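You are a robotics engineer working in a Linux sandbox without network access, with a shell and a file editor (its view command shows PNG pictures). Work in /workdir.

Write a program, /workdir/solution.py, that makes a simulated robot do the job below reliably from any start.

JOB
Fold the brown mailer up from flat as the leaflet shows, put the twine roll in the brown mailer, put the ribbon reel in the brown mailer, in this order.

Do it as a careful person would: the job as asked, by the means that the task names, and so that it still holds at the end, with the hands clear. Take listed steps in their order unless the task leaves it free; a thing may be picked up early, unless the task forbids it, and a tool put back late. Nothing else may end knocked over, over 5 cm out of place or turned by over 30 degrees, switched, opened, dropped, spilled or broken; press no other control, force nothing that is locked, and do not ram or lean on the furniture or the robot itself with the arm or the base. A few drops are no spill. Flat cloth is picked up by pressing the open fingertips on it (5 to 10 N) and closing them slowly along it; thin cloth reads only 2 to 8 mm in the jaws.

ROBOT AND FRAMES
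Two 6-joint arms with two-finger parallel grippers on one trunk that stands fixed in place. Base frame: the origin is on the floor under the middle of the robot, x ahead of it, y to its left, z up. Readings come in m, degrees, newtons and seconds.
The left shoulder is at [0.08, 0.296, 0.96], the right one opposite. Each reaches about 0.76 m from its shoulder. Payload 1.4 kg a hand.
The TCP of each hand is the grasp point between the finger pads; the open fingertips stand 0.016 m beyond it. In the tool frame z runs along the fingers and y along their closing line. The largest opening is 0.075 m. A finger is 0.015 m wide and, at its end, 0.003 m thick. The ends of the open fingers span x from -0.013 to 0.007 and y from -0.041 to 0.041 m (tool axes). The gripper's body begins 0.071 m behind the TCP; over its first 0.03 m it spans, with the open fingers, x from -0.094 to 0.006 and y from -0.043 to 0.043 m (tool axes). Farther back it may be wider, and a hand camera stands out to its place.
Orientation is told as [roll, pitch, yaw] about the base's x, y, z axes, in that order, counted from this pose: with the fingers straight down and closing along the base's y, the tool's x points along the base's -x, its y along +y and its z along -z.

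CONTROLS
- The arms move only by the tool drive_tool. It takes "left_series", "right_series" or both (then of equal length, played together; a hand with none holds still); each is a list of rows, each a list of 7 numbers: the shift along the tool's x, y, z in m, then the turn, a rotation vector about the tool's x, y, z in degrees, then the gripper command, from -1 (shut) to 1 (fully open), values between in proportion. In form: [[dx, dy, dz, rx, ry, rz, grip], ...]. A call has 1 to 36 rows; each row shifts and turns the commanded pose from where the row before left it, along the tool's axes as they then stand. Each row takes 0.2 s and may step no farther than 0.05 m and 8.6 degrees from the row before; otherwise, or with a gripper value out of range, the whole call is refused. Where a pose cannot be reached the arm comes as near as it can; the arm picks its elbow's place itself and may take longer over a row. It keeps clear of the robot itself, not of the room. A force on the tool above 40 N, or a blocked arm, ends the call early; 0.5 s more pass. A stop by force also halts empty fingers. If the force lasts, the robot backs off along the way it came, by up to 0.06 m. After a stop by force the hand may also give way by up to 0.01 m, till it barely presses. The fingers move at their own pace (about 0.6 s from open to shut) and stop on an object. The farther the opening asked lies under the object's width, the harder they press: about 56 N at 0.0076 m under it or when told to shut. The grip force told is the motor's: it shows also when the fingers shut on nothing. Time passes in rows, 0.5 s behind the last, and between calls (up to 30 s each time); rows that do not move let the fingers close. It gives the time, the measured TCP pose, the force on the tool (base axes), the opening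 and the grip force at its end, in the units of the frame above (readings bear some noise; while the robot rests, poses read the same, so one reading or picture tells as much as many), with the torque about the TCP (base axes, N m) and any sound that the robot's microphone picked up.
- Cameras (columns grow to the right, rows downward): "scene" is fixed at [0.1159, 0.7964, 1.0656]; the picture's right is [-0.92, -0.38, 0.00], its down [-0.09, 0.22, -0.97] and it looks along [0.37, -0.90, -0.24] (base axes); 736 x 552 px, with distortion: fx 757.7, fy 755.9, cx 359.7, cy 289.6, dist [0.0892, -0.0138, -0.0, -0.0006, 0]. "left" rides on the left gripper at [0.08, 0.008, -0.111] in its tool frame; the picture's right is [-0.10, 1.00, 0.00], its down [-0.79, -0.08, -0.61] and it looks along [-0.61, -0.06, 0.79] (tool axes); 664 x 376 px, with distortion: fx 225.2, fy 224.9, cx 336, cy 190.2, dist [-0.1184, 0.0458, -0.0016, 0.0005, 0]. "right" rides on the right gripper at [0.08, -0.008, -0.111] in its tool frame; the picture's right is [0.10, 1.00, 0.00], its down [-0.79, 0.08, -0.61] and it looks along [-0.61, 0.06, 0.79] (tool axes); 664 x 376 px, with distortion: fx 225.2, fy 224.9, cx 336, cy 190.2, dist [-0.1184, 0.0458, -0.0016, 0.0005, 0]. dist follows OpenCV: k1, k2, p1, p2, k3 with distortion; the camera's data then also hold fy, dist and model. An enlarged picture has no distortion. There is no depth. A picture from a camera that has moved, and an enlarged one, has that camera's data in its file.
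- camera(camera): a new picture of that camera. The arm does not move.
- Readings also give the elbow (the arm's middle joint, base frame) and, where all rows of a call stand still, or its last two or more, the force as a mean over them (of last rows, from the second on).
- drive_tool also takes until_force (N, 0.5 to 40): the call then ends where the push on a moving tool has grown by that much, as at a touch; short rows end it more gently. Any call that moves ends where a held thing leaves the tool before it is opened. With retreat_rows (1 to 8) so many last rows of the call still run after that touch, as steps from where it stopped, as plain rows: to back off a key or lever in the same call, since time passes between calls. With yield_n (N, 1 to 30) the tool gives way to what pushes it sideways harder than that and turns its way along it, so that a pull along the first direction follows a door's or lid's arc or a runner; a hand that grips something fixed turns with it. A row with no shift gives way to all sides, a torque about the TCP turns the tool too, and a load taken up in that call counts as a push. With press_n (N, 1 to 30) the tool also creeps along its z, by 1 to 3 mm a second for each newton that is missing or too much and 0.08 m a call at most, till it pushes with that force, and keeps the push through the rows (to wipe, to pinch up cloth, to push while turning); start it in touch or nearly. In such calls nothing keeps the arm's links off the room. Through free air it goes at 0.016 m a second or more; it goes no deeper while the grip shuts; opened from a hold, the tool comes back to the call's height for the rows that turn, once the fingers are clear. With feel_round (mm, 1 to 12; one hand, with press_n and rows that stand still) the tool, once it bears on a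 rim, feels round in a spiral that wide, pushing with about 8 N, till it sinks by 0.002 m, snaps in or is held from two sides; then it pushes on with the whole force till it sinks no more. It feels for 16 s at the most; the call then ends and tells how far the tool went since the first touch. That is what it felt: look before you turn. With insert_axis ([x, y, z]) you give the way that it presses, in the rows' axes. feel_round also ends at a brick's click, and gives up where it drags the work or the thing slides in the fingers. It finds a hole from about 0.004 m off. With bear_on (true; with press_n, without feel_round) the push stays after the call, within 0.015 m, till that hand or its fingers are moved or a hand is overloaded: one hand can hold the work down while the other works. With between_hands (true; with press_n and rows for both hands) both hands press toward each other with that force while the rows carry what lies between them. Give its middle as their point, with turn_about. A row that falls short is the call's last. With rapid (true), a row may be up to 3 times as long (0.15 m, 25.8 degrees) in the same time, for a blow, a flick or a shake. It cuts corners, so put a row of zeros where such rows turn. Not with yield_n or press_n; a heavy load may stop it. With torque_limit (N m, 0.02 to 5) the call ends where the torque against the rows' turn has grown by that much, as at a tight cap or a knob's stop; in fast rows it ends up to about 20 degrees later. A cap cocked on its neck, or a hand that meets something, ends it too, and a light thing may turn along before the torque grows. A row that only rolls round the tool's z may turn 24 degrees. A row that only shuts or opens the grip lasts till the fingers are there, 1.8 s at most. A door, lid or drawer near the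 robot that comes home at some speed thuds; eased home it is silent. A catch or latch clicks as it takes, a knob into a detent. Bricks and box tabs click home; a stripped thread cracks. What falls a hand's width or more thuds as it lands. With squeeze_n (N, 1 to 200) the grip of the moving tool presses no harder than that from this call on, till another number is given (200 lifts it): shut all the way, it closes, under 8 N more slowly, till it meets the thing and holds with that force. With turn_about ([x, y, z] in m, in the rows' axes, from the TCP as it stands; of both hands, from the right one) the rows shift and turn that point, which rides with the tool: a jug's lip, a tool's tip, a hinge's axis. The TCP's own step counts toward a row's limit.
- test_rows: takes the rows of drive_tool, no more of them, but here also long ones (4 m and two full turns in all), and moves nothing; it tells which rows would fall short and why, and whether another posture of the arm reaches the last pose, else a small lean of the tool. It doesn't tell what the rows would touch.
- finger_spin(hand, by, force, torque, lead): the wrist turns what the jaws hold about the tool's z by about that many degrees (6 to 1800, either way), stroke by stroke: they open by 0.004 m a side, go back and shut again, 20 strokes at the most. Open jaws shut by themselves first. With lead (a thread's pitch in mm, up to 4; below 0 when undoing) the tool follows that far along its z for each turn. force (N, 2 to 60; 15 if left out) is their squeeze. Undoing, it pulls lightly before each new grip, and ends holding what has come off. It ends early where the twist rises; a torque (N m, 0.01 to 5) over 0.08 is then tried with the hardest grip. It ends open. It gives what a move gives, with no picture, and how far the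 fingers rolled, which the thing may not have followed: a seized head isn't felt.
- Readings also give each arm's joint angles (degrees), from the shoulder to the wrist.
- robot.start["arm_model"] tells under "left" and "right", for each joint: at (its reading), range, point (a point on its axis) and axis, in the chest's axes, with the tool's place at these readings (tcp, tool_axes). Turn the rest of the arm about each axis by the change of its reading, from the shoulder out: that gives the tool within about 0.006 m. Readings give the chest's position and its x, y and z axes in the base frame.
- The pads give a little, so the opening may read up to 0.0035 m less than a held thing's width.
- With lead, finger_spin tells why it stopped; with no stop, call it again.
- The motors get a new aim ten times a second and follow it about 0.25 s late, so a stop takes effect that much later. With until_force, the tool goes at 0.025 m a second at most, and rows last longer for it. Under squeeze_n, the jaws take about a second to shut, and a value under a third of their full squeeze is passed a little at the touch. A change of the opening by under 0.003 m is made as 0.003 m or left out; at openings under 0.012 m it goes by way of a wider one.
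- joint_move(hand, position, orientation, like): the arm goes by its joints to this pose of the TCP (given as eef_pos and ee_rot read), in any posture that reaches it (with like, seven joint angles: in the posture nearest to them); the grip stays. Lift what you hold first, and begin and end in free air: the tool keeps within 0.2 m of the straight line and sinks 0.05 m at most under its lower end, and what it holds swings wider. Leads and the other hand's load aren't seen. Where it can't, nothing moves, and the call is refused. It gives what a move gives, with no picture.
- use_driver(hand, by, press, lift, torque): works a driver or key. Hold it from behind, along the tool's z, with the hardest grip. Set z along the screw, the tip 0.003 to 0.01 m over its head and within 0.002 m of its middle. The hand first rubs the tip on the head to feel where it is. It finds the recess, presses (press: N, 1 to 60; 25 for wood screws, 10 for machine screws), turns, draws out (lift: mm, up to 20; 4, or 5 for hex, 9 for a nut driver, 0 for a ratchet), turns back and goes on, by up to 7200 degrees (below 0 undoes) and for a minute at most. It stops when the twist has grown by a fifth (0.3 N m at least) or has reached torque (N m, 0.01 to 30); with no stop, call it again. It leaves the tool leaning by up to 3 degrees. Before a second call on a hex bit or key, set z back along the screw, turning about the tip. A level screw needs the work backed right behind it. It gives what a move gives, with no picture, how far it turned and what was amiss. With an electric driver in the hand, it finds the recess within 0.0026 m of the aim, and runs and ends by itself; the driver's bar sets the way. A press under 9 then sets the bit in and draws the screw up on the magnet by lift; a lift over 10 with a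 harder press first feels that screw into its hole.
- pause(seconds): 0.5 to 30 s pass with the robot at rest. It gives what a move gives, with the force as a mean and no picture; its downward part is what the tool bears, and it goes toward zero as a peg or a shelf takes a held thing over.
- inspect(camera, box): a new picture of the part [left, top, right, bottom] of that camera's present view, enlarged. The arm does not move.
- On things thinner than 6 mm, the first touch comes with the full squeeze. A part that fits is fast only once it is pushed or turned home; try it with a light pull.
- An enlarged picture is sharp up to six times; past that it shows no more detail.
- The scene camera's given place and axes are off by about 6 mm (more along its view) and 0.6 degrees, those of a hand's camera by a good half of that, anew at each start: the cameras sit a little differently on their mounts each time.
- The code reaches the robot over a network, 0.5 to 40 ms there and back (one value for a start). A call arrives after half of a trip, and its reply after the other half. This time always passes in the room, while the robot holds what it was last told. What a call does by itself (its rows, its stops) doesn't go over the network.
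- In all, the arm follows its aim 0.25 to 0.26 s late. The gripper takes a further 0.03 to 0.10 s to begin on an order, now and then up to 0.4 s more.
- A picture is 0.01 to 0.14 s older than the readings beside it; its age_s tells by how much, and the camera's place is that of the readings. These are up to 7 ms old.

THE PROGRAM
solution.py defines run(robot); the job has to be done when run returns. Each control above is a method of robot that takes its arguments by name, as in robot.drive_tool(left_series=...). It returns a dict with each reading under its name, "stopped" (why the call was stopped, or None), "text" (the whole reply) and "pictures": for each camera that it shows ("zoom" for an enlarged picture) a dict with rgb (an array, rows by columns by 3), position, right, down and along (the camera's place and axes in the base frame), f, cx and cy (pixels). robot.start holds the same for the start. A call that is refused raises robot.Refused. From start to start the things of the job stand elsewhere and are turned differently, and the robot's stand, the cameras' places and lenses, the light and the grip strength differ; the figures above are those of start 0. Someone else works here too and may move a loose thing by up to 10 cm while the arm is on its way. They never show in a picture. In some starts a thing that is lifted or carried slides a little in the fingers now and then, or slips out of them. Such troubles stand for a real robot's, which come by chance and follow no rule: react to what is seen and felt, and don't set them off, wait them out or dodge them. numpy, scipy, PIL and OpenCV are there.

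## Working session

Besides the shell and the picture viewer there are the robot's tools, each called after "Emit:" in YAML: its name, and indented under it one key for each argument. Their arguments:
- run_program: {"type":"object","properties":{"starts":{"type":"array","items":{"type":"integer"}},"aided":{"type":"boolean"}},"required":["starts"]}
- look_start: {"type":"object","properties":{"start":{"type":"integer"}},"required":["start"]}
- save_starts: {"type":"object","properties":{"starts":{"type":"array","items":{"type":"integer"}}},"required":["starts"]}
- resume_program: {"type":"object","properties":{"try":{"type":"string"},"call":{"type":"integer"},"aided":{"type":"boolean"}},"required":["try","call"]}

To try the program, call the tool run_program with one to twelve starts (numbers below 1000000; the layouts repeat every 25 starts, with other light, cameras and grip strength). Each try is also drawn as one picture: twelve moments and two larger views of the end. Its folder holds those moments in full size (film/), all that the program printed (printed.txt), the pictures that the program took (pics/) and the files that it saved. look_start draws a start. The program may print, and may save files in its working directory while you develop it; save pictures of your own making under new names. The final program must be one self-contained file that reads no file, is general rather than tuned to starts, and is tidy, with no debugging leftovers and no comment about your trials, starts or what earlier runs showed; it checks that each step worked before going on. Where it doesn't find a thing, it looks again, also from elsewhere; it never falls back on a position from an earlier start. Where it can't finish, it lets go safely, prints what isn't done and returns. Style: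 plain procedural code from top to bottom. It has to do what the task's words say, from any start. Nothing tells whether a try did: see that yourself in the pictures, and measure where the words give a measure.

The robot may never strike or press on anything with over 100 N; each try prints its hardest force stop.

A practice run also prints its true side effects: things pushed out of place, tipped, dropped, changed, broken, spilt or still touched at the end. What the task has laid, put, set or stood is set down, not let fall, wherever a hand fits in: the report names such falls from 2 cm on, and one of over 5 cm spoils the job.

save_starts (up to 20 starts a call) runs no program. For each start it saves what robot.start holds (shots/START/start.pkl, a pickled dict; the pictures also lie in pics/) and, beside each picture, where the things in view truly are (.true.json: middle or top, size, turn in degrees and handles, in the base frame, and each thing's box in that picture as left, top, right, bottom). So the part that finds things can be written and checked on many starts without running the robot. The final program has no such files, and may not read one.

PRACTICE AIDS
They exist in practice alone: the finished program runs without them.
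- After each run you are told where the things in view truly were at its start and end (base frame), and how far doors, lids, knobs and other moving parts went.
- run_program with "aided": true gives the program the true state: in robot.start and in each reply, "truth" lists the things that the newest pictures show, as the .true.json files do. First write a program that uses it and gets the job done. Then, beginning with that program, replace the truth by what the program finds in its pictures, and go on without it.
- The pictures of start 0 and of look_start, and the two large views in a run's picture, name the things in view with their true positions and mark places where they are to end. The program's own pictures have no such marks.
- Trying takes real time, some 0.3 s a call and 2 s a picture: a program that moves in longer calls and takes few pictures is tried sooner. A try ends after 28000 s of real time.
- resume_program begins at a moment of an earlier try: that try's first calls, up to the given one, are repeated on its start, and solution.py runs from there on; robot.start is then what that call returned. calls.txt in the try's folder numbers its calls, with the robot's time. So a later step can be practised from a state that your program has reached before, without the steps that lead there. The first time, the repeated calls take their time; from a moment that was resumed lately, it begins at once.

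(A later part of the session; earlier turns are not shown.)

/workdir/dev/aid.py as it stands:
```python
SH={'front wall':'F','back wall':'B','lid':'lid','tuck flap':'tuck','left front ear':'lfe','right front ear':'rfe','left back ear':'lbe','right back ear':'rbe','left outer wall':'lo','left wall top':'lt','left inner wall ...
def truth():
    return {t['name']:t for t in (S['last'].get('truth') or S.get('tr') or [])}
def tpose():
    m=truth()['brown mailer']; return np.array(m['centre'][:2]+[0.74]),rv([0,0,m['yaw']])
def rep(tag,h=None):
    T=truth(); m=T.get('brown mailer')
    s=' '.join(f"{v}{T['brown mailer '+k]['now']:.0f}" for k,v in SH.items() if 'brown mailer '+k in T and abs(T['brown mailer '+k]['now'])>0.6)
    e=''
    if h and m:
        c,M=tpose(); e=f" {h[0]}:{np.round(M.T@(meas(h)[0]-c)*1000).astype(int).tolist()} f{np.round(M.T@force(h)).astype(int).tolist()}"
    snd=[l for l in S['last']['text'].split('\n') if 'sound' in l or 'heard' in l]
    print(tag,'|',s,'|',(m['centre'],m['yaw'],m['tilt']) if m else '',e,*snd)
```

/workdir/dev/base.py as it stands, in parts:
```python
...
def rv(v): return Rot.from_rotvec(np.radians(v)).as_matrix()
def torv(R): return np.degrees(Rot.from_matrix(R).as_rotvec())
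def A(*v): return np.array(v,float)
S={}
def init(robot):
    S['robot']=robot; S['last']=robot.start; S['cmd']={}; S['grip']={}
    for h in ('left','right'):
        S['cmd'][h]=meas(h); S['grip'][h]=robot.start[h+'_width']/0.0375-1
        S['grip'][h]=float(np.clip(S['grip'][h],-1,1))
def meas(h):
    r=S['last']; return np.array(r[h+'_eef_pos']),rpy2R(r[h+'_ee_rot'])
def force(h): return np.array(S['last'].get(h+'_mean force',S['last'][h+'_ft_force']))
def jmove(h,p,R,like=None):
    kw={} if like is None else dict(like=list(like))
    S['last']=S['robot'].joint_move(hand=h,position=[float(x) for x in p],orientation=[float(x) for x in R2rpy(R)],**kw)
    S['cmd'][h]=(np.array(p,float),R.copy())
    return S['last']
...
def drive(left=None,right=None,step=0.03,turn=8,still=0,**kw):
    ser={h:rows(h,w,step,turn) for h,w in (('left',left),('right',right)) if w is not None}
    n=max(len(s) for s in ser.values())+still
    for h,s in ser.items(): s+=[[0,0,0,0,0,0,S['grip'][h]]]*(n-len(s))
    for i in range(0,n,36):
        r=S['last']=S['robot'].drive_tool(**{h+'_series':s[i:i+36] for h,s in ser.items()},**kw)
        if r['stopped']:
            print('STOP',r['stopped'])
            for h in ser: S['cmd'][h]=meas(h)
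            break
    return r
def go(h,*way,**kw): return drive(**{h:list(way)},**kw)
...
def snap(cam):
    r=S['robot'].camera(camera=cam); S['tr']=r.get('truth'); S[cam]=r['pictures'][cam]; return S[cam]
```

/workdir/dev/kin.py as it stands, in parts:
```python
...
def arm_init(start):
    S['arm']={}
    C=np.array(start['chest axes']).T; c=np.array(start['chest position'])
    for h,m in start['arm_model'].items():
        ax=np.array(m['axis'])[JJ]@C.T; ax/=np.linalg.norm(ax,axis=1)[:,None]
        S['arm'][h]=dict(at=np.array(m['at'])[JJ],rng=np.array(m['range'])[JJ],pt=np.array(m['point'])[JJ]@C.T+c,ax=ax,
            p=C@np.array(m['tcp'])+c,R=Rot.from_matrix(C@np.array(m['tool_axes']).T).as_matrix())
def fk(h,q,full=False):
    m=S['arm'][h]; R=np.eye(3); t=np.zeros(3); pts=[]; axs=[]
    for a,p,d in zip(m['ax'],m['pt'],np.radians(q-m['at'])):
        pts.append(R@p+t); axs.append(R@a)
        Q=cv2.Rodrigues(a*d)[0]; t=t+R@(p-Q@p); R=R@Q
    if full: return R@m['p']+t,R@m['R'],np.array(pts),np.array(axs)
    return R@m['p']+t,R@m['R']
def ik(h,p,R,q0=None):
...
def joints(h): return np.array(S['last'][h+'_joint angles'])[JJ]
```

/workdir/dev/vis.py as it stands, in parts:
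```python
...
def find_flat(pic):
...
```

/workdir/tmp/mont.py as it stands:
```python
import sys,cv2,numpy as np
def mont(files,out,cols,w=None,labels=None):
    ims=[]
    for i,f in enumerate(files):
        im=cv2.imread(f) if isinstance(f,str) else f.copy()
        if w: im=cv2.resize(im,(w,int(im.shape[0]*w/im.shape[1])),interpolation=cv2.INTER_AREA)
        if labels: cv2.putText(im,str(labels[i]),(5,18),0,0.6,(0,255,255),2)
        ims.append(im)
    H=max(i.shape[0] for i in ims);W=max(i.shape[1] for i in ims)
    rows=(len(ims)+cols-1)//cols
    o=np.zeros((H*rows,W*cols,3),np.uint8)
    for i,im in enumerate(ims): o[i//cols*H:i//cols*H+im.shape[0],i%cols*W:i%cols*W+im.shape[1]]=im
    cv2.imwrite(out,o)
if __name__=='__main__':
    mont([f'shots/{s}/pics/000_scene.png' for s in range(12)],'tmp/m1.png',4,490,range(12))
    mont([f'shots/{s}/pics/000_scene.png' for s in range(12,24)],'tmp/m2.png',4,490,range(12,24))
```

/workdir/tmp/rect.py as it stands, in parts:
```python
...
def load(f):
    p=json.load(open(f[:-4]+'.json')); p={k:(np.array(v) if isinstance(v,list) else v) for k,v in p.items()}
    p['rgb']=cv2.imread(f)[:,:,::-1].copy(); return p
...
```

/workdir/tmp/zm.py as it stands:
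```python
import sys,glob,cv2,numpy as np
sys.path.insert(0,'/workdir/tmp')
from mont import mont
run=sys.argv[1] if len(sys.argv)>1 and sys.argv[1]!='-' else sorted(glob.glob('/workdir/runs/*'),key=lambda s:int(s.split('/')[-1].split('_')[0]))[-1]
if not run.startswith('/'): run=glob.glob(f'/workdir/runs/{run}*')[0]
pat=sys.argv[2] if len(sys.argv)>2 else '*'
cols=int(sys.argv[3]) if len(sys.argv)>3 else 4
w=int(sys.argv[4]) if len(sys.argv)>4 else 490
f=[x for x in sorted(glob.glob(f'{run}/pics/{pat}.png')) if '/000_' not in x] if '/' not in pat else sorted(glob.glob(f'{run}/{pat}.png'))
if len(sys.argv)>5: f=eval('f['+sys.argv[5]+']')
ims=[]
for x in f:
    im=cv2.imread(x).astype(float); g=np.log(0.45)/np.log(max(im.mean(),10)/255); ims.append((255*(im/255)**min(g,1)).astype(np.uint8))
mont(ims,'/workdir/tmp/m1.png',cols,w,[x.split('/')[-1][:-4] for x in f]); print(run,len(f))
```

View /workdir/tmp/m1.png

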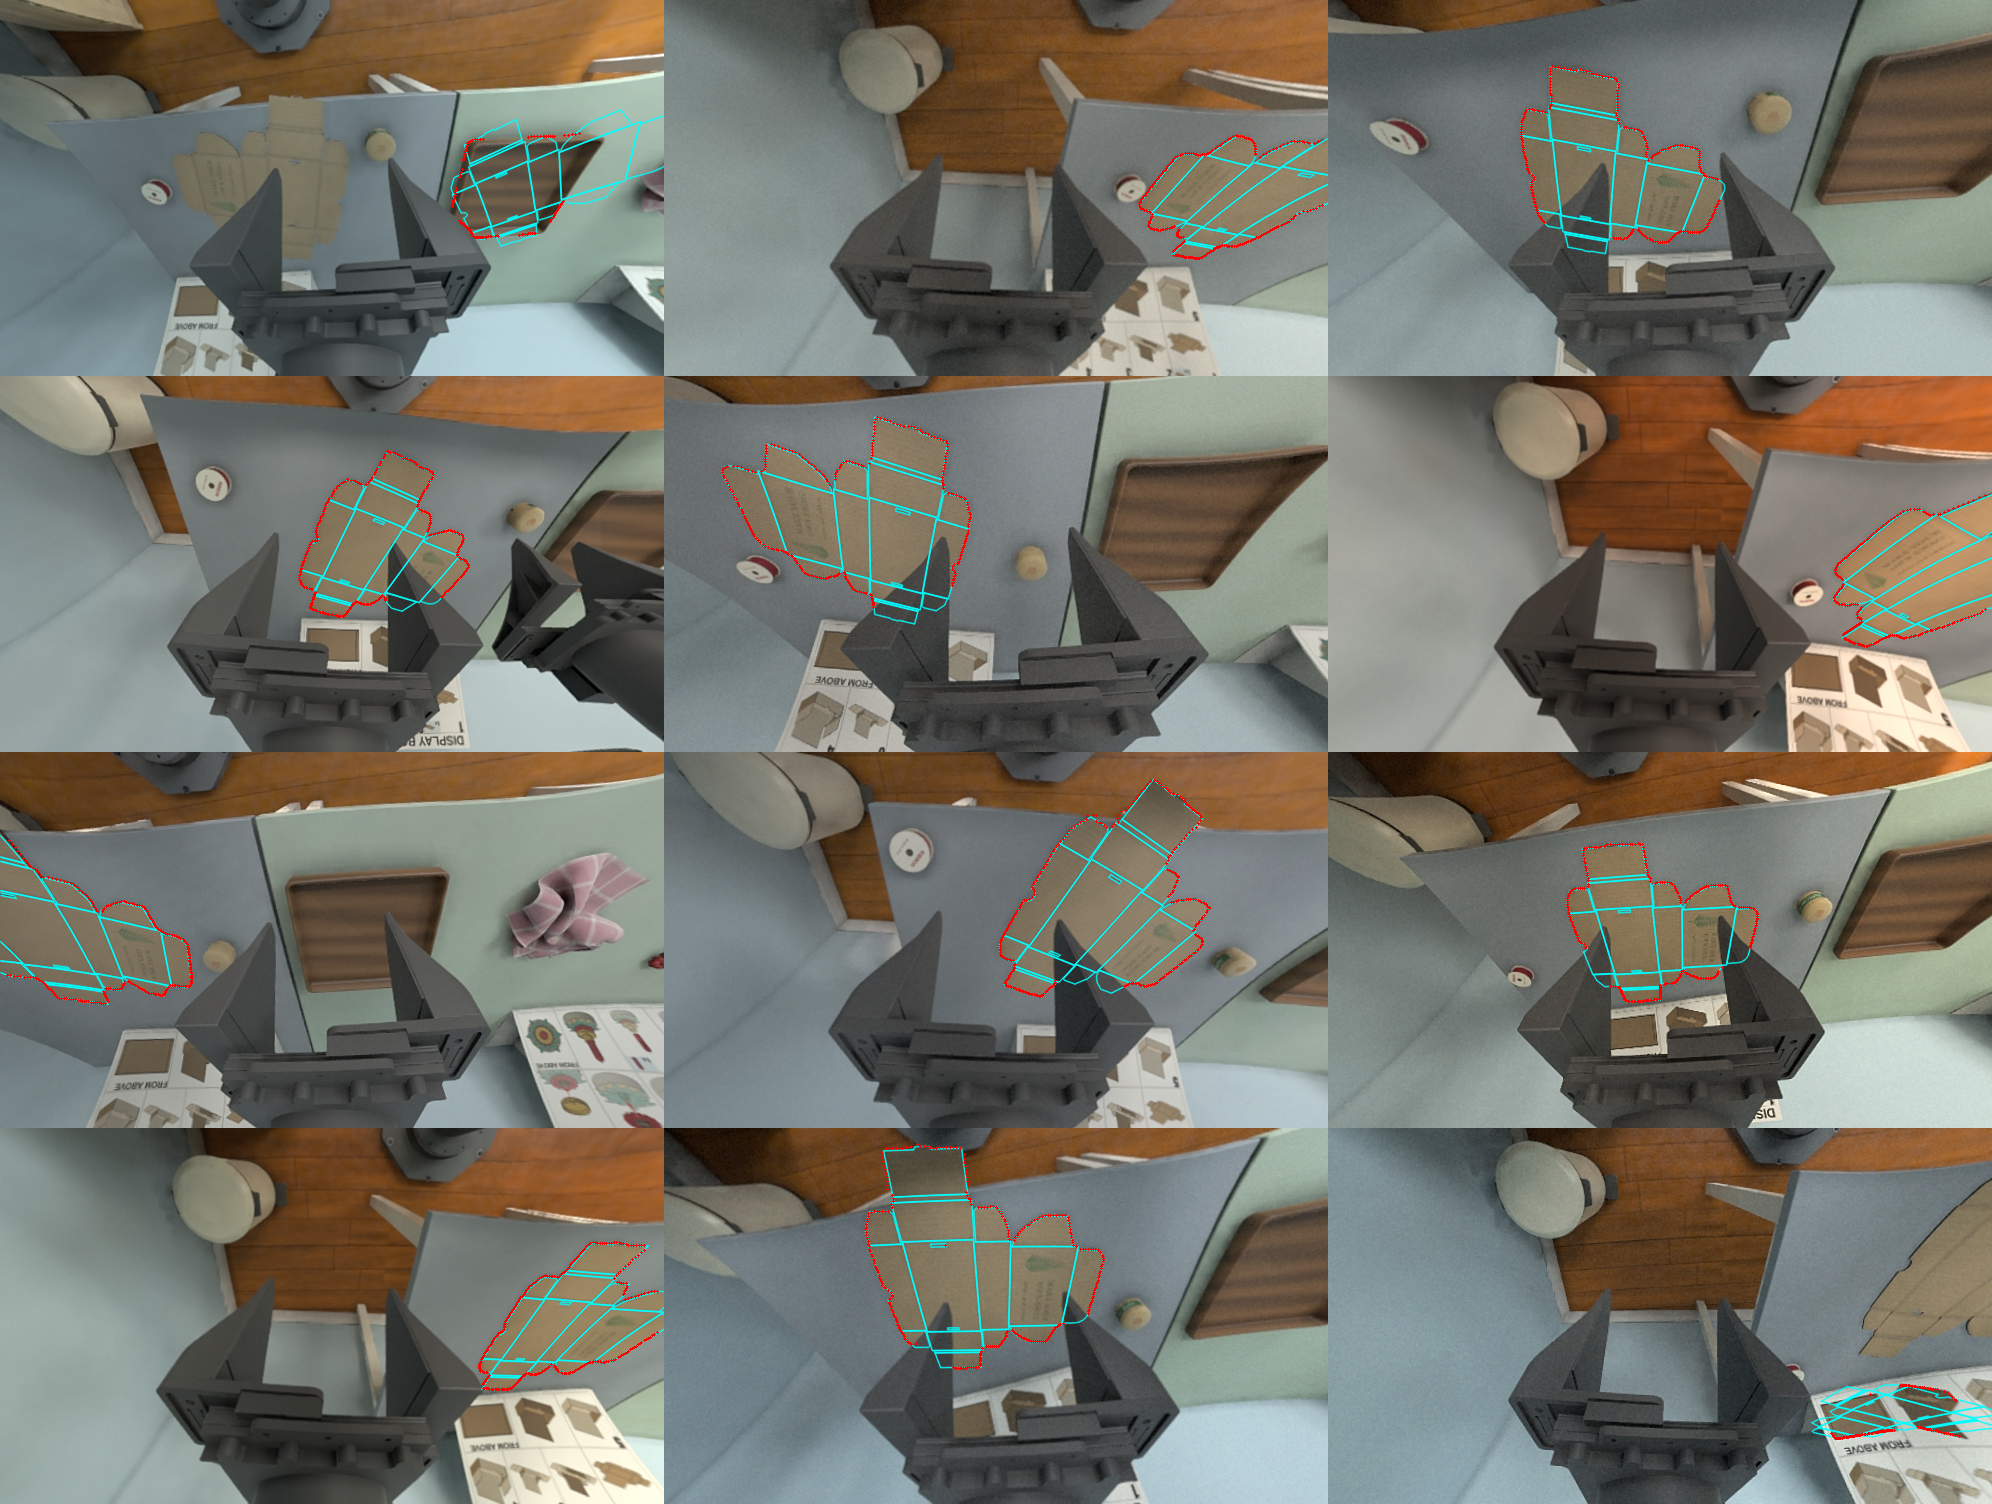

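```bash
cd /workdir; cat > tmp/t3.py <<'E'
for f in ('base','kin','vis','dbg'): exec(open(f'dev/{f}.py').read())
import sys
from scipy.optimize import least_squares
np.set_printoptions(precision=1,suppress=True,linewidth=160)
for run,c,yaw in (('009_start10',A(.405,.015,.74),-76),('009_start22',A(.383,-.053,.74),-93)):
    data,st=pickle.load(open(f'runs/{run}/cal.pkl','rb')); arm_init(st); out=[]
    for h,k,cmd,me,q,pic in data:
        sc,X=find_flat(pic); Xs,_,info=fit([pic],[X],{}); R,t=Xs[0]
        Rw=rv([0,0,yaw])@R.T; tw=c-Rw@t
        out.append((h,k,cmd,me,q,(Rw@me[0]+tw,Rw@me[1]),info['n'],info['rms']))
    pickle.dump((out,st),open(f'tmp/{run}.pkl','wb'))
    for h,k,cmd,me,q,tr,n,rms in out[:14]+out[50:59]:
        print(h,k,q,'cmd err',(me[0]-cmd[0])*1000,'true-read',(tr[0]-me[0])*1000,torv(tr[1]@me[1].T),n,round(rms,2))
E
python3 tmp/t3.py
```

```text
left 0 [21.3 47.8 74.8 45.3 53.   0.6] cmd err [-1.9 -0.5  0.7] true-read [-3.1  5.3 -4.3] [2.6 1.3 0.7] 241 0.32
left 0 [ 31.6  12.9 131.2   6.8  87.9 -11.3] cmd err [ 0.5  0.7 -1.4] true-read [-1.6  8.4  0.1] [1.5 0.7 1.8] 284 0.32
left 0 [ 33.2  19.6 117.4  21.5  73.1  73.9] cmd err [0.8 0.  0.6] true-read [-3.1  4.  -3.4] [1.8 0.4 1.5] 270 0.3
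left 0 [38.6 47.8 65.9 63.3 90.4 67.5] cmd err [ 1.4 -0.9  2.6] true-read [-2.3  4.3  0.7] [ 1.7 -0.2  1.1] 279 0.28
left 1 [38.7 47.9 66.1 63.1 90.4 67.2] cmd err [ 1.  -0.9  1. ] true-read [-2.8  4.3  0.4] [ 1.7 -0.2  1.1] 278 0.28
left 2 [38.8 48.4 66.3 63.4 90.4 67.4] cmd err [-2.2 -0.1 -3.2] true-read [-4.2  2.9  0.2] [ 1.8 -0.1  0.8] 289 0.28
left 3 [38.6 48.5 66.1 63.5 90.4 66.9] cmd err [-0.6  1.7 -3. ] true-read [-2.8  4.2  0.4] [ 1.8 -0.1  1.1] 281 0.27
left 4 [38.8 47.7 66.2 63.1 90.4 67.4] cmd err [ 0.2 -1.9  2.4] true-read [-3.9  2.9  0.7] [ 1.7 -0.2  0.9] 289 0.27
left 0 [ 23.5  19.7 128.7  14.3  57.4  48.5] cmd err [-1.5 -0.8 -1.5] true-read [-4.3  2.9 -3.4] [2.  0.9 1. ] 233 0.29
left 0 [32.8 37.  81.8 46.8 81.3 39.5] cmd err [0.5 1.  2.8] true-read [-3.1  6.8 -1.2] [1.9 0.4 1.4] 235 0.28
left 0 [ 47.4  57.7  47.9  76.   81.2 -12.8] cmd err [ 0.8 -0.5  2.7] true-read [5.8 7.9 1.6] [ 2.5 -0.5  0.9] 159 0.27
left 0 [ 46.5  21.7 107.1  41.  112.1  11.7] cmd err [-2.  -0.7 -1.2] true-read [-2.3  4.9  3.8] [ 1.6 -0.4  1.2] 273 0.29
left 1 [ 46.1  21.  107.7  40.2 111.9  11.6] cmd err [-0.1  0.3  0.1] true-read [-1.2  5.6  3.7] [ 1.7 -0.4  1.5] 272 0.28
left 2 [ 46.5  21.7 107.2  40.9 112.5  12.1] cmd err [-1.6 -0.3 -1.5] true-read [-2.3  4.5  3.6] [ 1.7 -0.4  1.2] 274 0.27
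right 0 [ 50.2  25.2 116.2  24.7 100.6 -32.1] cmd err [-1.4 -1.6 -1.8] true-read [ 5.  -7.6 -4.1] [-1.7  1.1 -1.3] 237 0.3
right 0 [ 43.3  25.6 115.6  23.4  87.2  77.4] cmd err [-0.7 -1.3 -2.4] true-read [  7.1 -11.5  -8. ] [-2.5  1.  -1.1] 254 0.28
right 0 [ 50.7  26.1 115.3  19.7  97.6 -13.4] cmd err [-0.7 -0.1 -3.2] true-read [ 5.8 -8.2 -5.5] [-1.8  0.9 -1.3] 249 0.29
right 0 [ 50.6  39.2  78.8  54.   87.8 -44. ] cmd err [ 2.4 -0.8  0.3] true-read [ 4.  -8.8 -4.9] [-2.1  1.  -1.3] 189 0.27
right 1 [ 51.   39.9  78.4  54.7  87.8 -43.8] cmd err [-1.6 -0.1 -3.2] true-read [ 2.6 -7.6 -4.8] [-2.2  1.  -1. ] 178 0.24
right 2 [ 50.5  39.1  78.8  54.   87.6 -44.5] cmd err [ 2.4 -1.   0.7] true-read [ 4.3 -8.6 -4.2] [-2.2  1.1 -1.2] 185 0.25
right 3 [ 50.6  39.6  78.8  54.6  87.4 -44.4] cmd err [-0.5 -2.2 -2.8] true-read [ 3.9 -8.8 -4.7] [-2.2  1.  -1.3] 184 0.26
right 4 [ 50.9  38.9  78.9  54.1  87.5 -44. ] cmd err [-0.6  0.5  1.2] true-read [ 2.9 -7.  -4.4] [-2.2  1.1 -1. ] 180 0.22
right 0 [ 38.4  16.5 136.7  -8.8  91.6 -50.7] cmd err [ 0.8 -0.1 -1.9] true-read [ 2.6 -4.  -7.9] [-1.   2.  -0.9] 240 0.28
left 0 [21.2 47.8 74.4 45.7 53.2  1. ] cmd err [-1.  -0.2  2.3] true-read [-3.4  9.5  1.9] [-1.2 -0.6  1.6] 222 0.25
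left 0 [ 31.6  13.2 131.2   6.4  87.8 -11. ] cmd err [ 1.1  0.  -2.2] true-read [-4.6  6.8  6.5] [-2.3 -1.   1.7] 294 0.33
left 0 [ 33.1  19.5 117.5  21.3  73.2  73.6] cmd err [1.5 1.  0.7] true-read [-9.3  4.2  6.5] [-1.7 -0.2  1.6] 245 0.25
left 0 [38.6 47.6 66.5 63.  90.2 67.5] cmd err [ 0.4 -0.7  1.6] true-read [-6.8  1.   4.2] [-1.7 -0.5  2.5] 217 0.21
left 1 [38.6 47.5 67.  62.5 90.2 67. ] cmd err [-0.1 -0.1  0.4] true-read [-6.9  1.3  3.9] [-1.7 -0.5  2.4] 216 0.22
left 2 [38.8 48.1 66.7 63.1 90.2 67.4] cmd err [-2.8  0.1 -3.2] true-read [-8.2 -0.1  3.9] [-1.7 -0.5  2.2] 220 0.23
left 3 [38.5 48.3 66.3 63.2 90.2 66.9] cmd err [-0.3  1.6 -2.7] true-read [-6.7  1.4  3.9] [-1.6 -0.5  2.4] 216 0.24
left 4 [38.7 47.5 66.8 62.7 90.2 67.4] cmd err [-0.4 -1.1  1.3] true-read [-8.2 -0.2  4.1] [-1.7 -0.5  2.2] 218 0.21
left 0 [ 23.6  19.7 128.9  13.8  57.5  48.5] cmd err [-1.2 -0.9 -2.2] true-read [-9.1  5.8  5.6] [-1.5 -0.5  1.3] 263 0.31
left 0 [32.8 37.4 82.  46.4 81.2 39.7] cmd err [ 0.9  0.9 -0.6] true-read [-5.8  5.3  4.2] [-1.6 -0.6  2.1] 224 0.25
left 0 [ 47.5  58.2  47.2  76.3  81.3 -12.8] cmd err [ 1.1 -1.   1.9] true-read [ 2.1  3.  -0.2] [-1.5 -0.8  2.5] 238 0.26
left 0 [ 46.6  22.1 106.8  40.8 112.1  11.9] cmd err [-1.2 -2.5 -2.4] true-read [-8.   1.3  3.7] [-2.4 -1.1  2. ] 275 0.34
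left 1 [ 46.1  21.4 107.3  40.4 112.1  11.6] cmd err [ 0.7 -0.1 -0.1] true-read [-7.2  2.3  3.7] [-2.4 -1.1  2.2] 273 0.32
left 2 [ 46.5  22.  107.   40.9 112.5  12. ] cmd err [-0.8 -0.4 -2.4] true-read [-8.6  0.9  3.5] [-2.4 -1.2  2. ] 275 0.32
right 0 [ 50.4  25.1 116.4  24.4 100.8 -31.8] cmd err [-1.6 -1.2 -1.8] true-read [ -1.3  -7.6 -10.6] [ 0.9  1.3 -4.7] 216 0.41
right 0 [ 43.3  25.4 115.9  22.9  87.4  77.7] cmd err [ 0.  -1.7 -2.4] true-read [ 3.2 -2.3 -8.9] [-0.   1.6 -4.6] 266 0.42
right 0 [ 50.6  25.8 115.5  19.9  97.2 -13.3] cmd err [-1.8 -0.7 -2.4] true-read [ -1.   -5.5 -10.5] [ 0.8  1.8 -4.6] 223 0.44
right 0 [ 50.7  38.7  79.3  54.   87.8 -44. ] cmd err [ 0.5 -1.6  1.5] true-read [-2.3 -8.4 -9.5] [-0.7  1.7 -5. ] 164 0.31
right 1 [ 51.1  39.6  78.4  54.8  87.8 -43.9] cmd err [-1.9  0.2 -1.2] true-read [-4.2 -7.2 -9.5] [-0.8  1.6 -4.8] 158 0.31
right 2 [ 50.7  38.8  79.2  53.9  87.6 -44.5] cmd err [ 0.8 -0.9  0.8] true-read [-2.7 -8.1 -9.5] [-0.7  1.8 -4.9] 162 0.32
right 3 [ 50.7  39.8  78.5  54.5  87.5 -44.4] cmd err [ 0.3 -0.9 -2.9] true-read [-2.9 -8.5 -9.8] [-0.7  1.7 -4.9] 160 0.32
right 4 [ 50.9  38.8  78.9  54.2  87.5 -44.1] cmd err [-0.5  0.3  1.8] true-read [-4.2 -6.9 -9.3] [-0.7  1.7 -4.7] 161 0.33
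right 0 [ 38.5  16.4 136.8  -8.8  91.9 -50.4] cmd err [ 0.8 -0.3 -1.3] true-read [ -0.6  -2.6 -11.3] [ 1.8  2.7 -3.5] 202 0.29
```

```bash
cd /workdir; cat > tmp/t4.py <<'E'
for f in ('base','kin'): exec(open(f'dev/{f}.py').read())
from scipy.optimize import least_squares
np.set_printoptions(precision=2,suppress=True,linewidth=170)
def grav(h,q):
    P,Q,pts,axs=fk(h,q,True)
    ms=[(1.2,(pts[1]+pts[2])/2,1),(1.0,(pts[2]+pts[3])/2,2),(.45,pts[3]*.3+pts[4]*.7,3),(.4,pts[5],4),(.6,P+Q@A(-.04,0,-.085),5)]
    return np.array([sum(axs[j]@np.cross(c-pts[j],A(0,0,-9.8*m)) for m,c,k in ms if k>=j) for j in range(6)])
for run in ('009_start10','009_start22'):
  out,st=pickle.load(open(f'tmp/{run}.pkl','rb')); arm_init(st)
  for h in ('left','right'):
    D=[o for o in out if o[0]==h and o[6]>140]
    G=[grav(h,o[4]) for o in D]
    sg=[np.sign(ik(h,*o[2],o[4])[0]-o[4]) for o in D]
    for mode in (0,1,2,3):
        def res(x):
            r=[]
            for o,g,s in zip(D,G,sg):
                dq=x[:6]+(mode>=1)*x[15:21]*g+(mode>=2)*x[21:27]*np.tanh(g/.05)+(mode>=3)*x[27:33]*s
                p0,R0_=fk(h,o[4]); p,R=fk(h,o[4]+dq); p=p-p0+o[3][0]; R=R@R0_.T@o[3][1]
                Rc=rv(x[9:12]); c=A(.08,0,-.111); p=p+R@(x[6:9]/1000+c-Rc@c); R=R@Rc
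                Rm=rv([0,0,x[14]]); c=A(.4,0,0); tp=Rm@(o[5][0]-c)+c+A(x[12],x[13],0)/1000; tR=Rm@o[5][1]
                r+=[*((tp-p)*1000),*(torv(tR@R.T)*4)]
            return np.r_[r,x[:6]/3,x[6:9]/4,x[9:12]/.4,x[12:14]/.4,x[14]/.3,x[15:21]/.5,x[21:33]/.5]
        s=least_squares(res,np.zeros(33)); r=s.fun[:6*len(D)].reshape(-1,6); x=s.x
        print(run,h,mode,'rms mm',r[:,:3].std(0),'deg',r[:,3:].std(0)/4, *(['\n  off',x[:6],'cam',x[6:12],'\n  compl',x[15:21],'play',x[21:27],'dir',x[27:]] if mode in(0,3) else []))
E
python3 tmp/t4.py
```

```text
009_start10 left 0 rms mm [0.92 1.02 0.47] deg [0.13 0.13 0.12] 
  off [ 0.42  0.41 -0.15  0.71  2.04  0.95] cam [ 1.41  3.56 -4.6   0.13  0.47 -0.1 ] 
  compl [0. 0. 0. 0. 0. 0.] play [0. 0. 0. 0. 0. 0.] dir [0. 0. 0. 0. 0. 0.]
009_start10 left 1 rms mm [0.86 0.99 0.39] deg [0.11 0.1  0.12]
009_start10 left 2 rms mm [0.81 0.98 0.4 ] deg [0.11 0.1  0.11]
009_start10 left 3 rms mm [0.6  0.78 0.35] deg [0.12 0.1  0.08] 
  off [ 0.45  0.36 -0.86  0.55  1.94  0.95] cam [ 1.47  3.62 -3.64  0.11  0.47 -0.1 ] 
  compl [-0.   -0.    0.13  0.46  0.14 -0.  ] play [-0.    0.01 -0.02  0.16  0.1  -0.03] dir [-0.1  -0.03 -0.01 -0.01  0.05  0.  ]
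009_start10 right 0 rms mm [1.04 1.52 0.67] deg [0.16 0.13 0.12] 
  off [-0.69  0.79 -0.7   2.3   0.89  1.49] cam [-2.51 -0.1   3.57  0.01 -0.44  0.02] 
  compl [0. 0. 0. 0. 0. 0.] play [0. 0. 0. 0. 0. 0.] dir [0. 0. 0. 0. 0. 0.]
009_start10 right 1 rms mm [0.83 1.44 0.51] deg [0.15 0.16 0.12]
009_start10 right 2 rms mm [0.82 1.42 0.52] deg [0.15 0.16 0.12]
009_start10 right 3 rms mm [0.74 1.2  0.51] deg [0.14 0.16 0.12] 
  off [-0.73  1.09 -1.69  2.24  0.91  1.39] cam [-2.47 -0.05  4.41 -0.04 -0.43  0.02] 
  compl [-0.   -0.03  0.15  0.49 -0.81  0.01] play [-0.    0.03 -0.05  0.14  0.09  0.11] dir [-0.12 -0.02  0.02 -0.   -0.04 -0.02]
009_start22 left 0 rms mm [1.06 0.89 1.28] deg [0.13 0.1  0.16] 
  off [-0.03 -0.58  1.76 -2.99 -1.13  1.37] cam [ 4.06  5.43 -8.26 -0.49 -0.17 -0.14] 
  compl [0. 0. 0. 0. 0. 0.] play [0. 0. 0. 0. 0. 0.] dir [0. 0. 0. 0. 0. 0.]
009_start22 left 1 rms mm [0.91 0.85 1.02] deg [0.13 0.14 0.16]
009_start22 left 2 rms mm [0.9  0.83 1.01] deg [0.14 0.13 0.16]
009_start22 left 3 rms mm [0.82 0.64 1.02] deg [0.14 0.13 0.13] 
  off [-0.05 -1.73  1.38 -3.04 -1.17  1.37] cam [ 4.09  5.41 -7.49 -0.48 -0.14 -0.14] 
  compl [ 0.    0.1   0.13 -0.01 -0.09  0.02] play [-0.   -0.05  0.04  0.08  0.08  0.36] dir [-0.09 -0.01  0.   -0.    0.01 -0.  ]
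009_start22 right 0 rms mm [1.74 1.26 0.45] deg [0.17 0.21 0.45] 
  off [-0.83  0.29  0.34  0.46 -0.28  4.6 ] cam [ 0.87  1.31  5.83 -0.05 -0.12  0.05] 
  compl [0. 0. 0. 0. 0. 0.] play [0. 0. 0. 0. 0. 0.] dir [0. 0. 0. 0. 0. 0.]
009_start22 right 1 rms mm [1.64 1.2  0.53] deg [0.16 0.21 0.45]
009_start22 right 2 rms mm [1.64 1.2  0.52] deg [0.16 0.21 0.44]
009_start22 right 3 rms mm [1.64 0.98 0.48] deg [0.16 0.22 0.41] 
  off [-0.86  0.12 -0.86  0.37 -0.31  4.54] cam [ 0.75  1.3   6.21 -0.04 -0.13  0.05] 
  compl [-0.    0.02  0.25  0.14 -0.17  0.02] play [ 0.    0.   -0.02  0.17  0.08  0.39] dir [-0.1  -0.03  0.   -0.01  0.01  0.07]
```

```bash
cd /workdir
cat > dev/mot.py <<'E'
def aim(d,y):
    d=A(*d); d/=np.linalg.norm(d); y=A(*y); y-=d*(y@d); y/=np.linalg.norm(y)
    return np.stack([np.cross(y,d),y,d],1)
def shift(h,q,pose,sign):
    p0,Q0=fk(h,q); p1,Q1=fk(h,q+sign*S['dq'][h])
    return pose[0]+p1-p0,Q1@Q0.T@pose[1]
def here(h): return shift(h,joints(h),meas(h),1)
def order(h,p,R):
    q,m=ik(h,p,R)
    if m<1: print('  !! reach',h,np.round(q),round(m))
    return shift(h,q,(p,R),-1)
def W(*u): return S['X'][1]+S['X'][0]@A(*u)/1000
def U(p): return S['X'][0].T@(p-S['X'][1])*1000
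def wp(h,u,R,tip=(0,0,16),g=None):
    Rw=S['X'][0]@R; o=order(h,W(*u)-Rw@A(*tip)/1000,Rw)
    return o if g is None else (*o,g)
def at(h,tip=(0,0,16)):
    p,R=here(h); return U(p+R@A(*tip)/1000)
def rep(tag,h=None,tip=(0,0,16)):
    T=truth(); m=T.get('brown mailer')
    s=' '.join(f"{v}{T['brown mailer '+k]['now']:.0f}" for k,v in SH.items() if 'brown mailer '+k in T and abs(T['brown mailer '+k]['now'])>0.6)
    e=''
    if h: e=f" {h[0]}:{np.round(at(h,tip),1).tolist()} f{np.round(S['X'][0].T@force(h)).astype(int).tolist()}"
    snd=[l for l in S['last']['text'].split('\n') if 'sound' in l or 'heard' in l]
    ms=''
    if m:
        d=np.round(U(A(*m['centre']))-[0,0,1.5]).astype(int); dy=(m['yaw']-torv(S['X'][0])[2]+180)%360-180
        if np.abs(d).max()>1 or abs(dy)>1 or m['tilt']: ms=f"M{d.tolist()} y{dy:.0f} t{m['tilt']}"
    print(tag,'|',s,'|',ms,e,*snd)
E
sed -i "s/print('STOP',r\['stopped'\])/print('STOP',r['stopped'][:70])/" dev/base.py
cat > dev/e4.py <<'E'
def run(robot):
    init(robot); arm_init(robot.start)
    S['dq']={'left':A(0.42,0.41,-0.15,0.71,2.04,0.95),'right':A(-0.69,0.79,-0.7,2.3,0.89,1.49)}
    S['X']=(rv([0,0,-76]),A(.405,.015,.74))
    RL=aim((0,0.25,-1),(-1,0,0))
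    jmove('left',*wp('left',(-35,20,80),RL))
    a=np.radians(20); RR=aim((0,np.sin(a),-np.cos(a)),(0,-1,0))@rv([0,0,0]); 
    if ik('right',W(40,-100,0),S['X'][0]@RR)[1]<5: RR=RR@rv([0,0,180])
    sg=-np.sign(RR[1,1]); tip=(-2,sg*37.5,16); print(RR,ik('right',W(40,-100,0),S['X'][0]@RR))
    snap('left')
    go('left',wp('left',(-35,20,6),RL),still=2); rep('L','left')
    go('left',wp('left',(-35,20,-2),RL),step=.004,still=2); rep('L','left')
    go('left',S['cmd']['left'],still=5,press_n=12,bear_on=True); rep('Lpress','left')
    u=110
    jmove('right',*wp('right',(u,-118,60),RR,tip)); snap('right')
    u=70
    for z in (10,4,0,-3):
        go('right',wp('right',(u,-118,z),RR,tip),step=.01,still=1); rep(f'z{z}','right',tip)
    for v in (-110,-106,-102,-98,-95):
        go('right',wp('right',(u,v,-2),RR,tip),step=0.003,still=1); rep(f'v{v}','right',tip)
    for a in (3,6,10,20,30,45,60,75):
        a_=np.radians(a)
        go('right',wp('right',(u,-51.5-44*np.cos(a_),44*np.sin(a_)),RR,tip),step=0.003,still=1); rep(f'a{a}','right',tip)
    snap('right'); snap('left')
    go('right',wp('right',(u,-110,42),RR,tip),step=0.008,still=3); rep(f'back','right',tip)
    S['last']=robot.pause(seconds=30); rep('30s')
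E
cat dev/base.py dev/kin.py dev/aid.py dev/mot.py dev/e4.py > solution.py
```

```text
(no output)
```

Emit:
run_program:
  starts: [10]
  aided: true

```text
start 10: the program ran to its end; ended at 61 s after 28 calls; force stops 0; side effects: box is still touched; picture: runs/010_start10/film.png
truly, at the start (base frame, m): brown mailer middle [0.405, 0.015, 0.741], turned -76.0 degrees; twine roll middle [0.451, 0.285, 0.759], turned -15.0 degrees; brown mailer inside top [0.409, 0.016, 0.743], turned -76.0 degrees; ribbon reel middle [0.593, -0.148, 0.75], turned -171.0 degrees; wooden tray middle [0.465, 0.545, 0.754], turned -90.0 degrees; brown mailer left inner wall middle [0.364, 0.184, 0.741], turned to -0.0 degrees (shut 90.0, open 0.0); brown mailer right inner wall middle [0.446, -0.154, 0.741], turned to -0.0 degrees (shut 90.0, open 0.0); brown mailer left wall top middle [0.371, 0.156, 0.741], turned to -0.0 degrees (shut 90.0, open 0.0); brown mailer right wall top middle [0.439, -0.125, 0.741], turned to -0.0 degrees (shut 90.0, open 0.0); brown mailer right front ear middle [0.356, -0.107, 0.741], turned to -0.0 degrees (shut 90.0, open 0.0)
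truly, at the end (base frame, m): brown mailer middle [0.406, 0.015, 0.741], turned -77.0 degrees; twine roll middle [0.451, 0.285, 0.759], turned -15.0 degrees; brown mailer inside top [0.41, 0.016, 0.743], turned -77.0 degrees; ribbon reel middle [0.593, -0.148, 0.75], turned -171.0 degrees; brown mailer right front ear middle [0.357, -0.107, 0.742], turned to -0.0 degrees (shut 90.0, open 0.0); brown mailer back wall middle [0.482, 0.033, 0.741], turned to 0.0 degrees (shut 90.0, open 0.0); brown mailer left outer wall middle [0.38, 0.127, 0.741], turned to 0.0 degrees (shut 90.0, open 0.0); brown mailer front wall middle [0.331, -0.003, 0.742], turned to 0.3 degrees (shut 90.0, open 0.0); brown mailer left back ear middle [0.456, 0.137, 0.742], turned to 0.0 degrees (shut 90.0, open 0.0); brown mailer right outer wall middle [0.433, -0.097, 0.741], turned to 0.0 degrees (shut 90.0, open 0.0); brown mailer left wall top middle [0.373, 0.156, 0.742], turned to -0.0 degrees (shut 90.0, open 0.0); brown mailer left front ear middle [0.307, 0.102, 0.742], turned to 0.0 degrees (shut 90.0, open 0.0); brown mailer right wall top middle [0.44, -0.126, 0.742], turned to -0.0 degrees (shut 90.0, open 0.0); brown mailer lid middle [0.557, 0.051, 0.742], turned to -0.0 degrees (shut 90.0, open 0.0); brown mailer left inner wall middle [0.366, 0.184, 0.742], turned to -0.0 degrees (shut 90.0, open 0.0); brown mailer right inner wall middle [0.447, -0.154, 0.742], turned to -0.0 degrees (shut 90.0, open 0.0)
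truly, parts that move: brown mailer left inner wall turns from 90 (shut) to 0 (open) degrees: -0 at the start, -0 to -0 on the way, -0 at the end; brown mailer right inner wall turns from 90 (shut) to 0 (open) degrees: -0 at the start, -0 to -0 on the way, -0 at the end; brown mailer left wall top turns from 90 (shut) to 0 (open) degrees: -0 at the start, -0 to -0 on the way, -0 at the end; brown mailer right wall top turns from 90 (shut) to 0 (open) degrees: -0 at the start, -0 to -0 on the way, -0 at the end; brown mailer right front ear turns from 90 (shut) to 0 (open) degrees: -0 at the start, -0 to -0 on the way, -0 at the end; brown mailer back wall turns from 90 (shut) to 0 (open) degrees: -0 at the start, -0 to -0 on the way, 0 at the end; brown mailer left outer wall turns from 90 (shut) to 0 (open) degrees: -0 at the start, -0 to -0 on the way, 0 at the end; brown mailer front wall turns from 90 (shut) to 0 (open) degrees: 0 at the start, 0 to 0.4 on the way, 0.3 at the end
[[ 1.          0.          0.        ]
 [ 0.         -0.93969262  0.34202014]
 [ 0.         -0.34202014 -0.93969262]] (array([ 55.64316856,  36.00173203, 122.5073479 ,   6.27349293,
       103.14115911, -50.09228978]), np.float64(52.49265209884703))
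L |  |   l:[-33.3, 20.2, 9.8] f[1, 0, 2]
L |  |   l:[-32.7, 20.4, 2.8] f[0, 0, 2]
Lpress |  |   l:[-33.0, 21.0, 0.4] f[-5, -6, 9]
z10 |  |   r:[71.1, -119.7, 10.3] f[3, -2, 2]
z4 |  |   r:[69.5, -118.2, 5.3] f[2, -1, 1]
z0 |  |   r:[70.1, -117.5, 1.9] f[0, 0, 1]
z-3 |  |   r:[69.6, -117.3, 0.6] f[1, 0, 4]
v-110 |  |   r:[70.5, -112.4, 1.2] f[0, -2, 2]
v-106 |  |   r:[70.7, -110.7, 0.9] f[1, -2, 3]
v-102 |  |   r:[70.8, -110.4, 0.2] f[1, -3, 4]
v-98 |  |   r:[72.2, -107.7, 0.6] f[0, -4, 3]
v-95 |  |   r:[72.7, -107.4, 0.2] f[1, -5, 5]
a3 |  |   r:[72.7, -107.2, 0.5] f[0, -3, 1]
a6 |  |   r:[72.6, -107.3, 0.8] f[0, -3, 0]
a10 |  |   r:[72.8, -107.2, 1.9] f[-1, -2, -2]
a20 |  |   r:[71.3, -98.0, 11.2] f[-1, 0, -1]
a30 |  |   r:[70.0, -93.0, 18.7] f[-1, -1, -1]
a45 |  |   r:[70.2, -85.2, 27.8] f[0, -1, -1]
a60 |  |   r:[70.7, -81.7, 30.5] f[-1, -1, -2]
a75 |  |   r:[70.7, -81.7, 30.6] f[0, -1, -1]
back |  |   r:[71.8, -128.0, 31.4] f[-1, 2, -1]
30s |  |
```

```bash
cd /workdir; python3 tmp/zm.py - '*' 2 600; cp tmp/m1.png tmp/m2.png; python3 tmp/zm.py - 'film/*' 3 500 2:8
```

```text
/workdir/runs/010_start10 4
/workdir/runs/010_start10 6
```

View /workdir/tmp/m2.png

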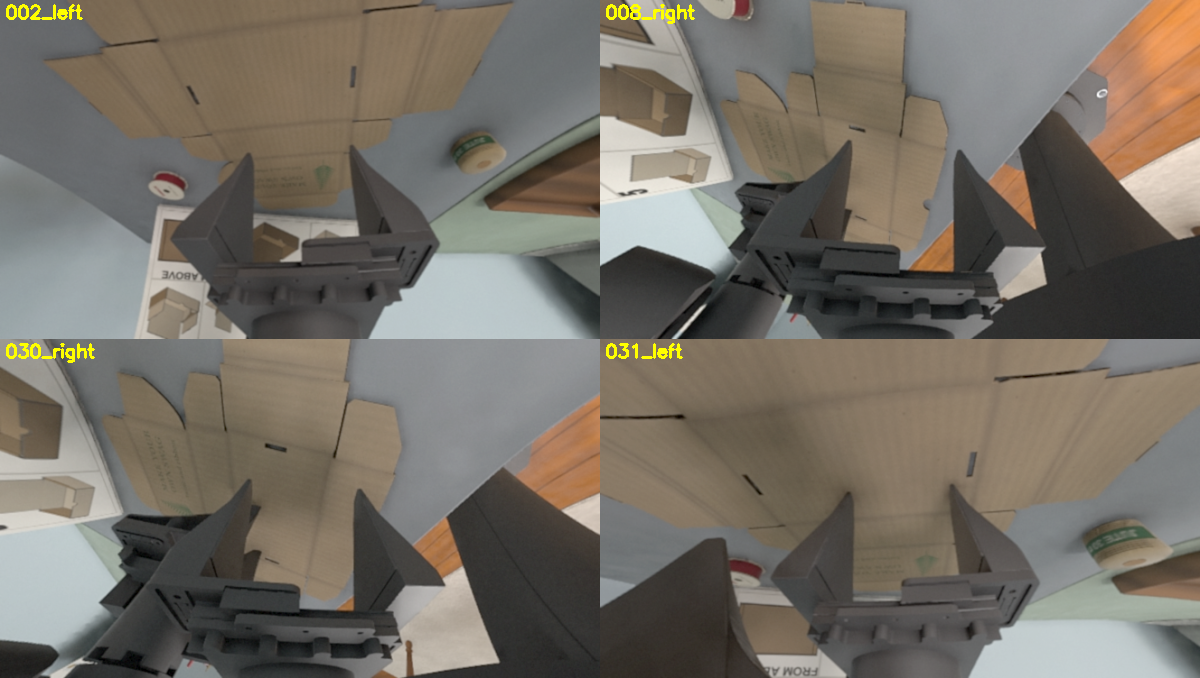

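```bash
cd /workdir; cat > dev/e5.py <<'E'
def best(h,u,R):
    return max((R,R@rv([0,0,180])),key=lambda Q: ik(h,W(*u),S['X'][0]@Q)[1])
def run(robot):
    init(robot); arm_init(robot.start)
    S['dq']={'left':A(0.42,0.41,-0.15,0.71,2.04,0.95),'right':A(-0.69,0.79,-0.7,2.3,0.89,1.49)}
    S['X']=(rv([0,0,-76]),A(.405,.015,.74))
    RL=aim((0.3,0.0,-1),(0,1,0))
    jmove('left',*wp('left',(-50,0,80),RL))
    go('left',wp('left',(-50,0,6),RL),still=1)
    go('left',wp('left',(-50,0,-2),RL),step=.004,still=1)
    return
E
python3 - <<'E'
s=open('/workdir/dev/e5.py').read()
s=s.replace("RL=aim((0.3,0.0,-1),(0,1,0))","RL=best('left',(-50,0,0),aim((0.3,0.0,-1),(0,1,0)))")
s=s.replace("    return\n","""    go('left',S['cmd']['left'],still=6,press_n=25,bear_on=True); rep('Lpress','left')
    first=True
    for name,al in (('A',4),('A',20),('A',40),('C',17),('B',0),('B',6)):
        a=np.radians(al); d=(-np.sin(a),0,-np.cos(a))
        if name=='B': RR=aim(d,(0,1,0)); RR=RR if RR[0,0]<0 else RR@rv([0,0,180]); tip=(3,0,16); g=-1
        else:
            RR=best('right',(200,-25,0),aim(d,(1,0,0))); sg=np.sign(RR[0,1]); tip=(-2,sg*37.5,16) if name=='A' else (-2,-sg*3,16); g=1 if name=='A' else -1
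        v=-25
        if first: jmove('right',*wp('right',(210,v,70),RR,tip)); snap('right'); first=False
        go('right',wp('right',(210,v,50),RR,tip,g),wp('right',(210,v,5),RR,tip,g))
        go('right',wp('right',(208,v,-4),RR,tip),step=.005,still=1); rep(f'{name}{al} down','right',tip)
        go('right',wp('right',(176,v,-4),RR,tip),step=.004,still=1); rep(f'  push','right',tip)
        for z in (0,3,6,9,12):
            go('right',wp('right',(176,v,z),RR,tip),step=0.001); rep(f'  z{z}','right',tip)
            if at('right',tip)[0]<188: break
        go('right',wp('right',(215,v,20),RR,tip),wp('right',(210,v,50),RR,tip),still=1); rep(f'  back')
""")
open('/workdir/dev/e5.py','w').write(s)
E
cat dev/base.py dev/kin.py dev/aid.py dev/mot.py dev/e5.py > solution.py
```

```text
(no output)
```

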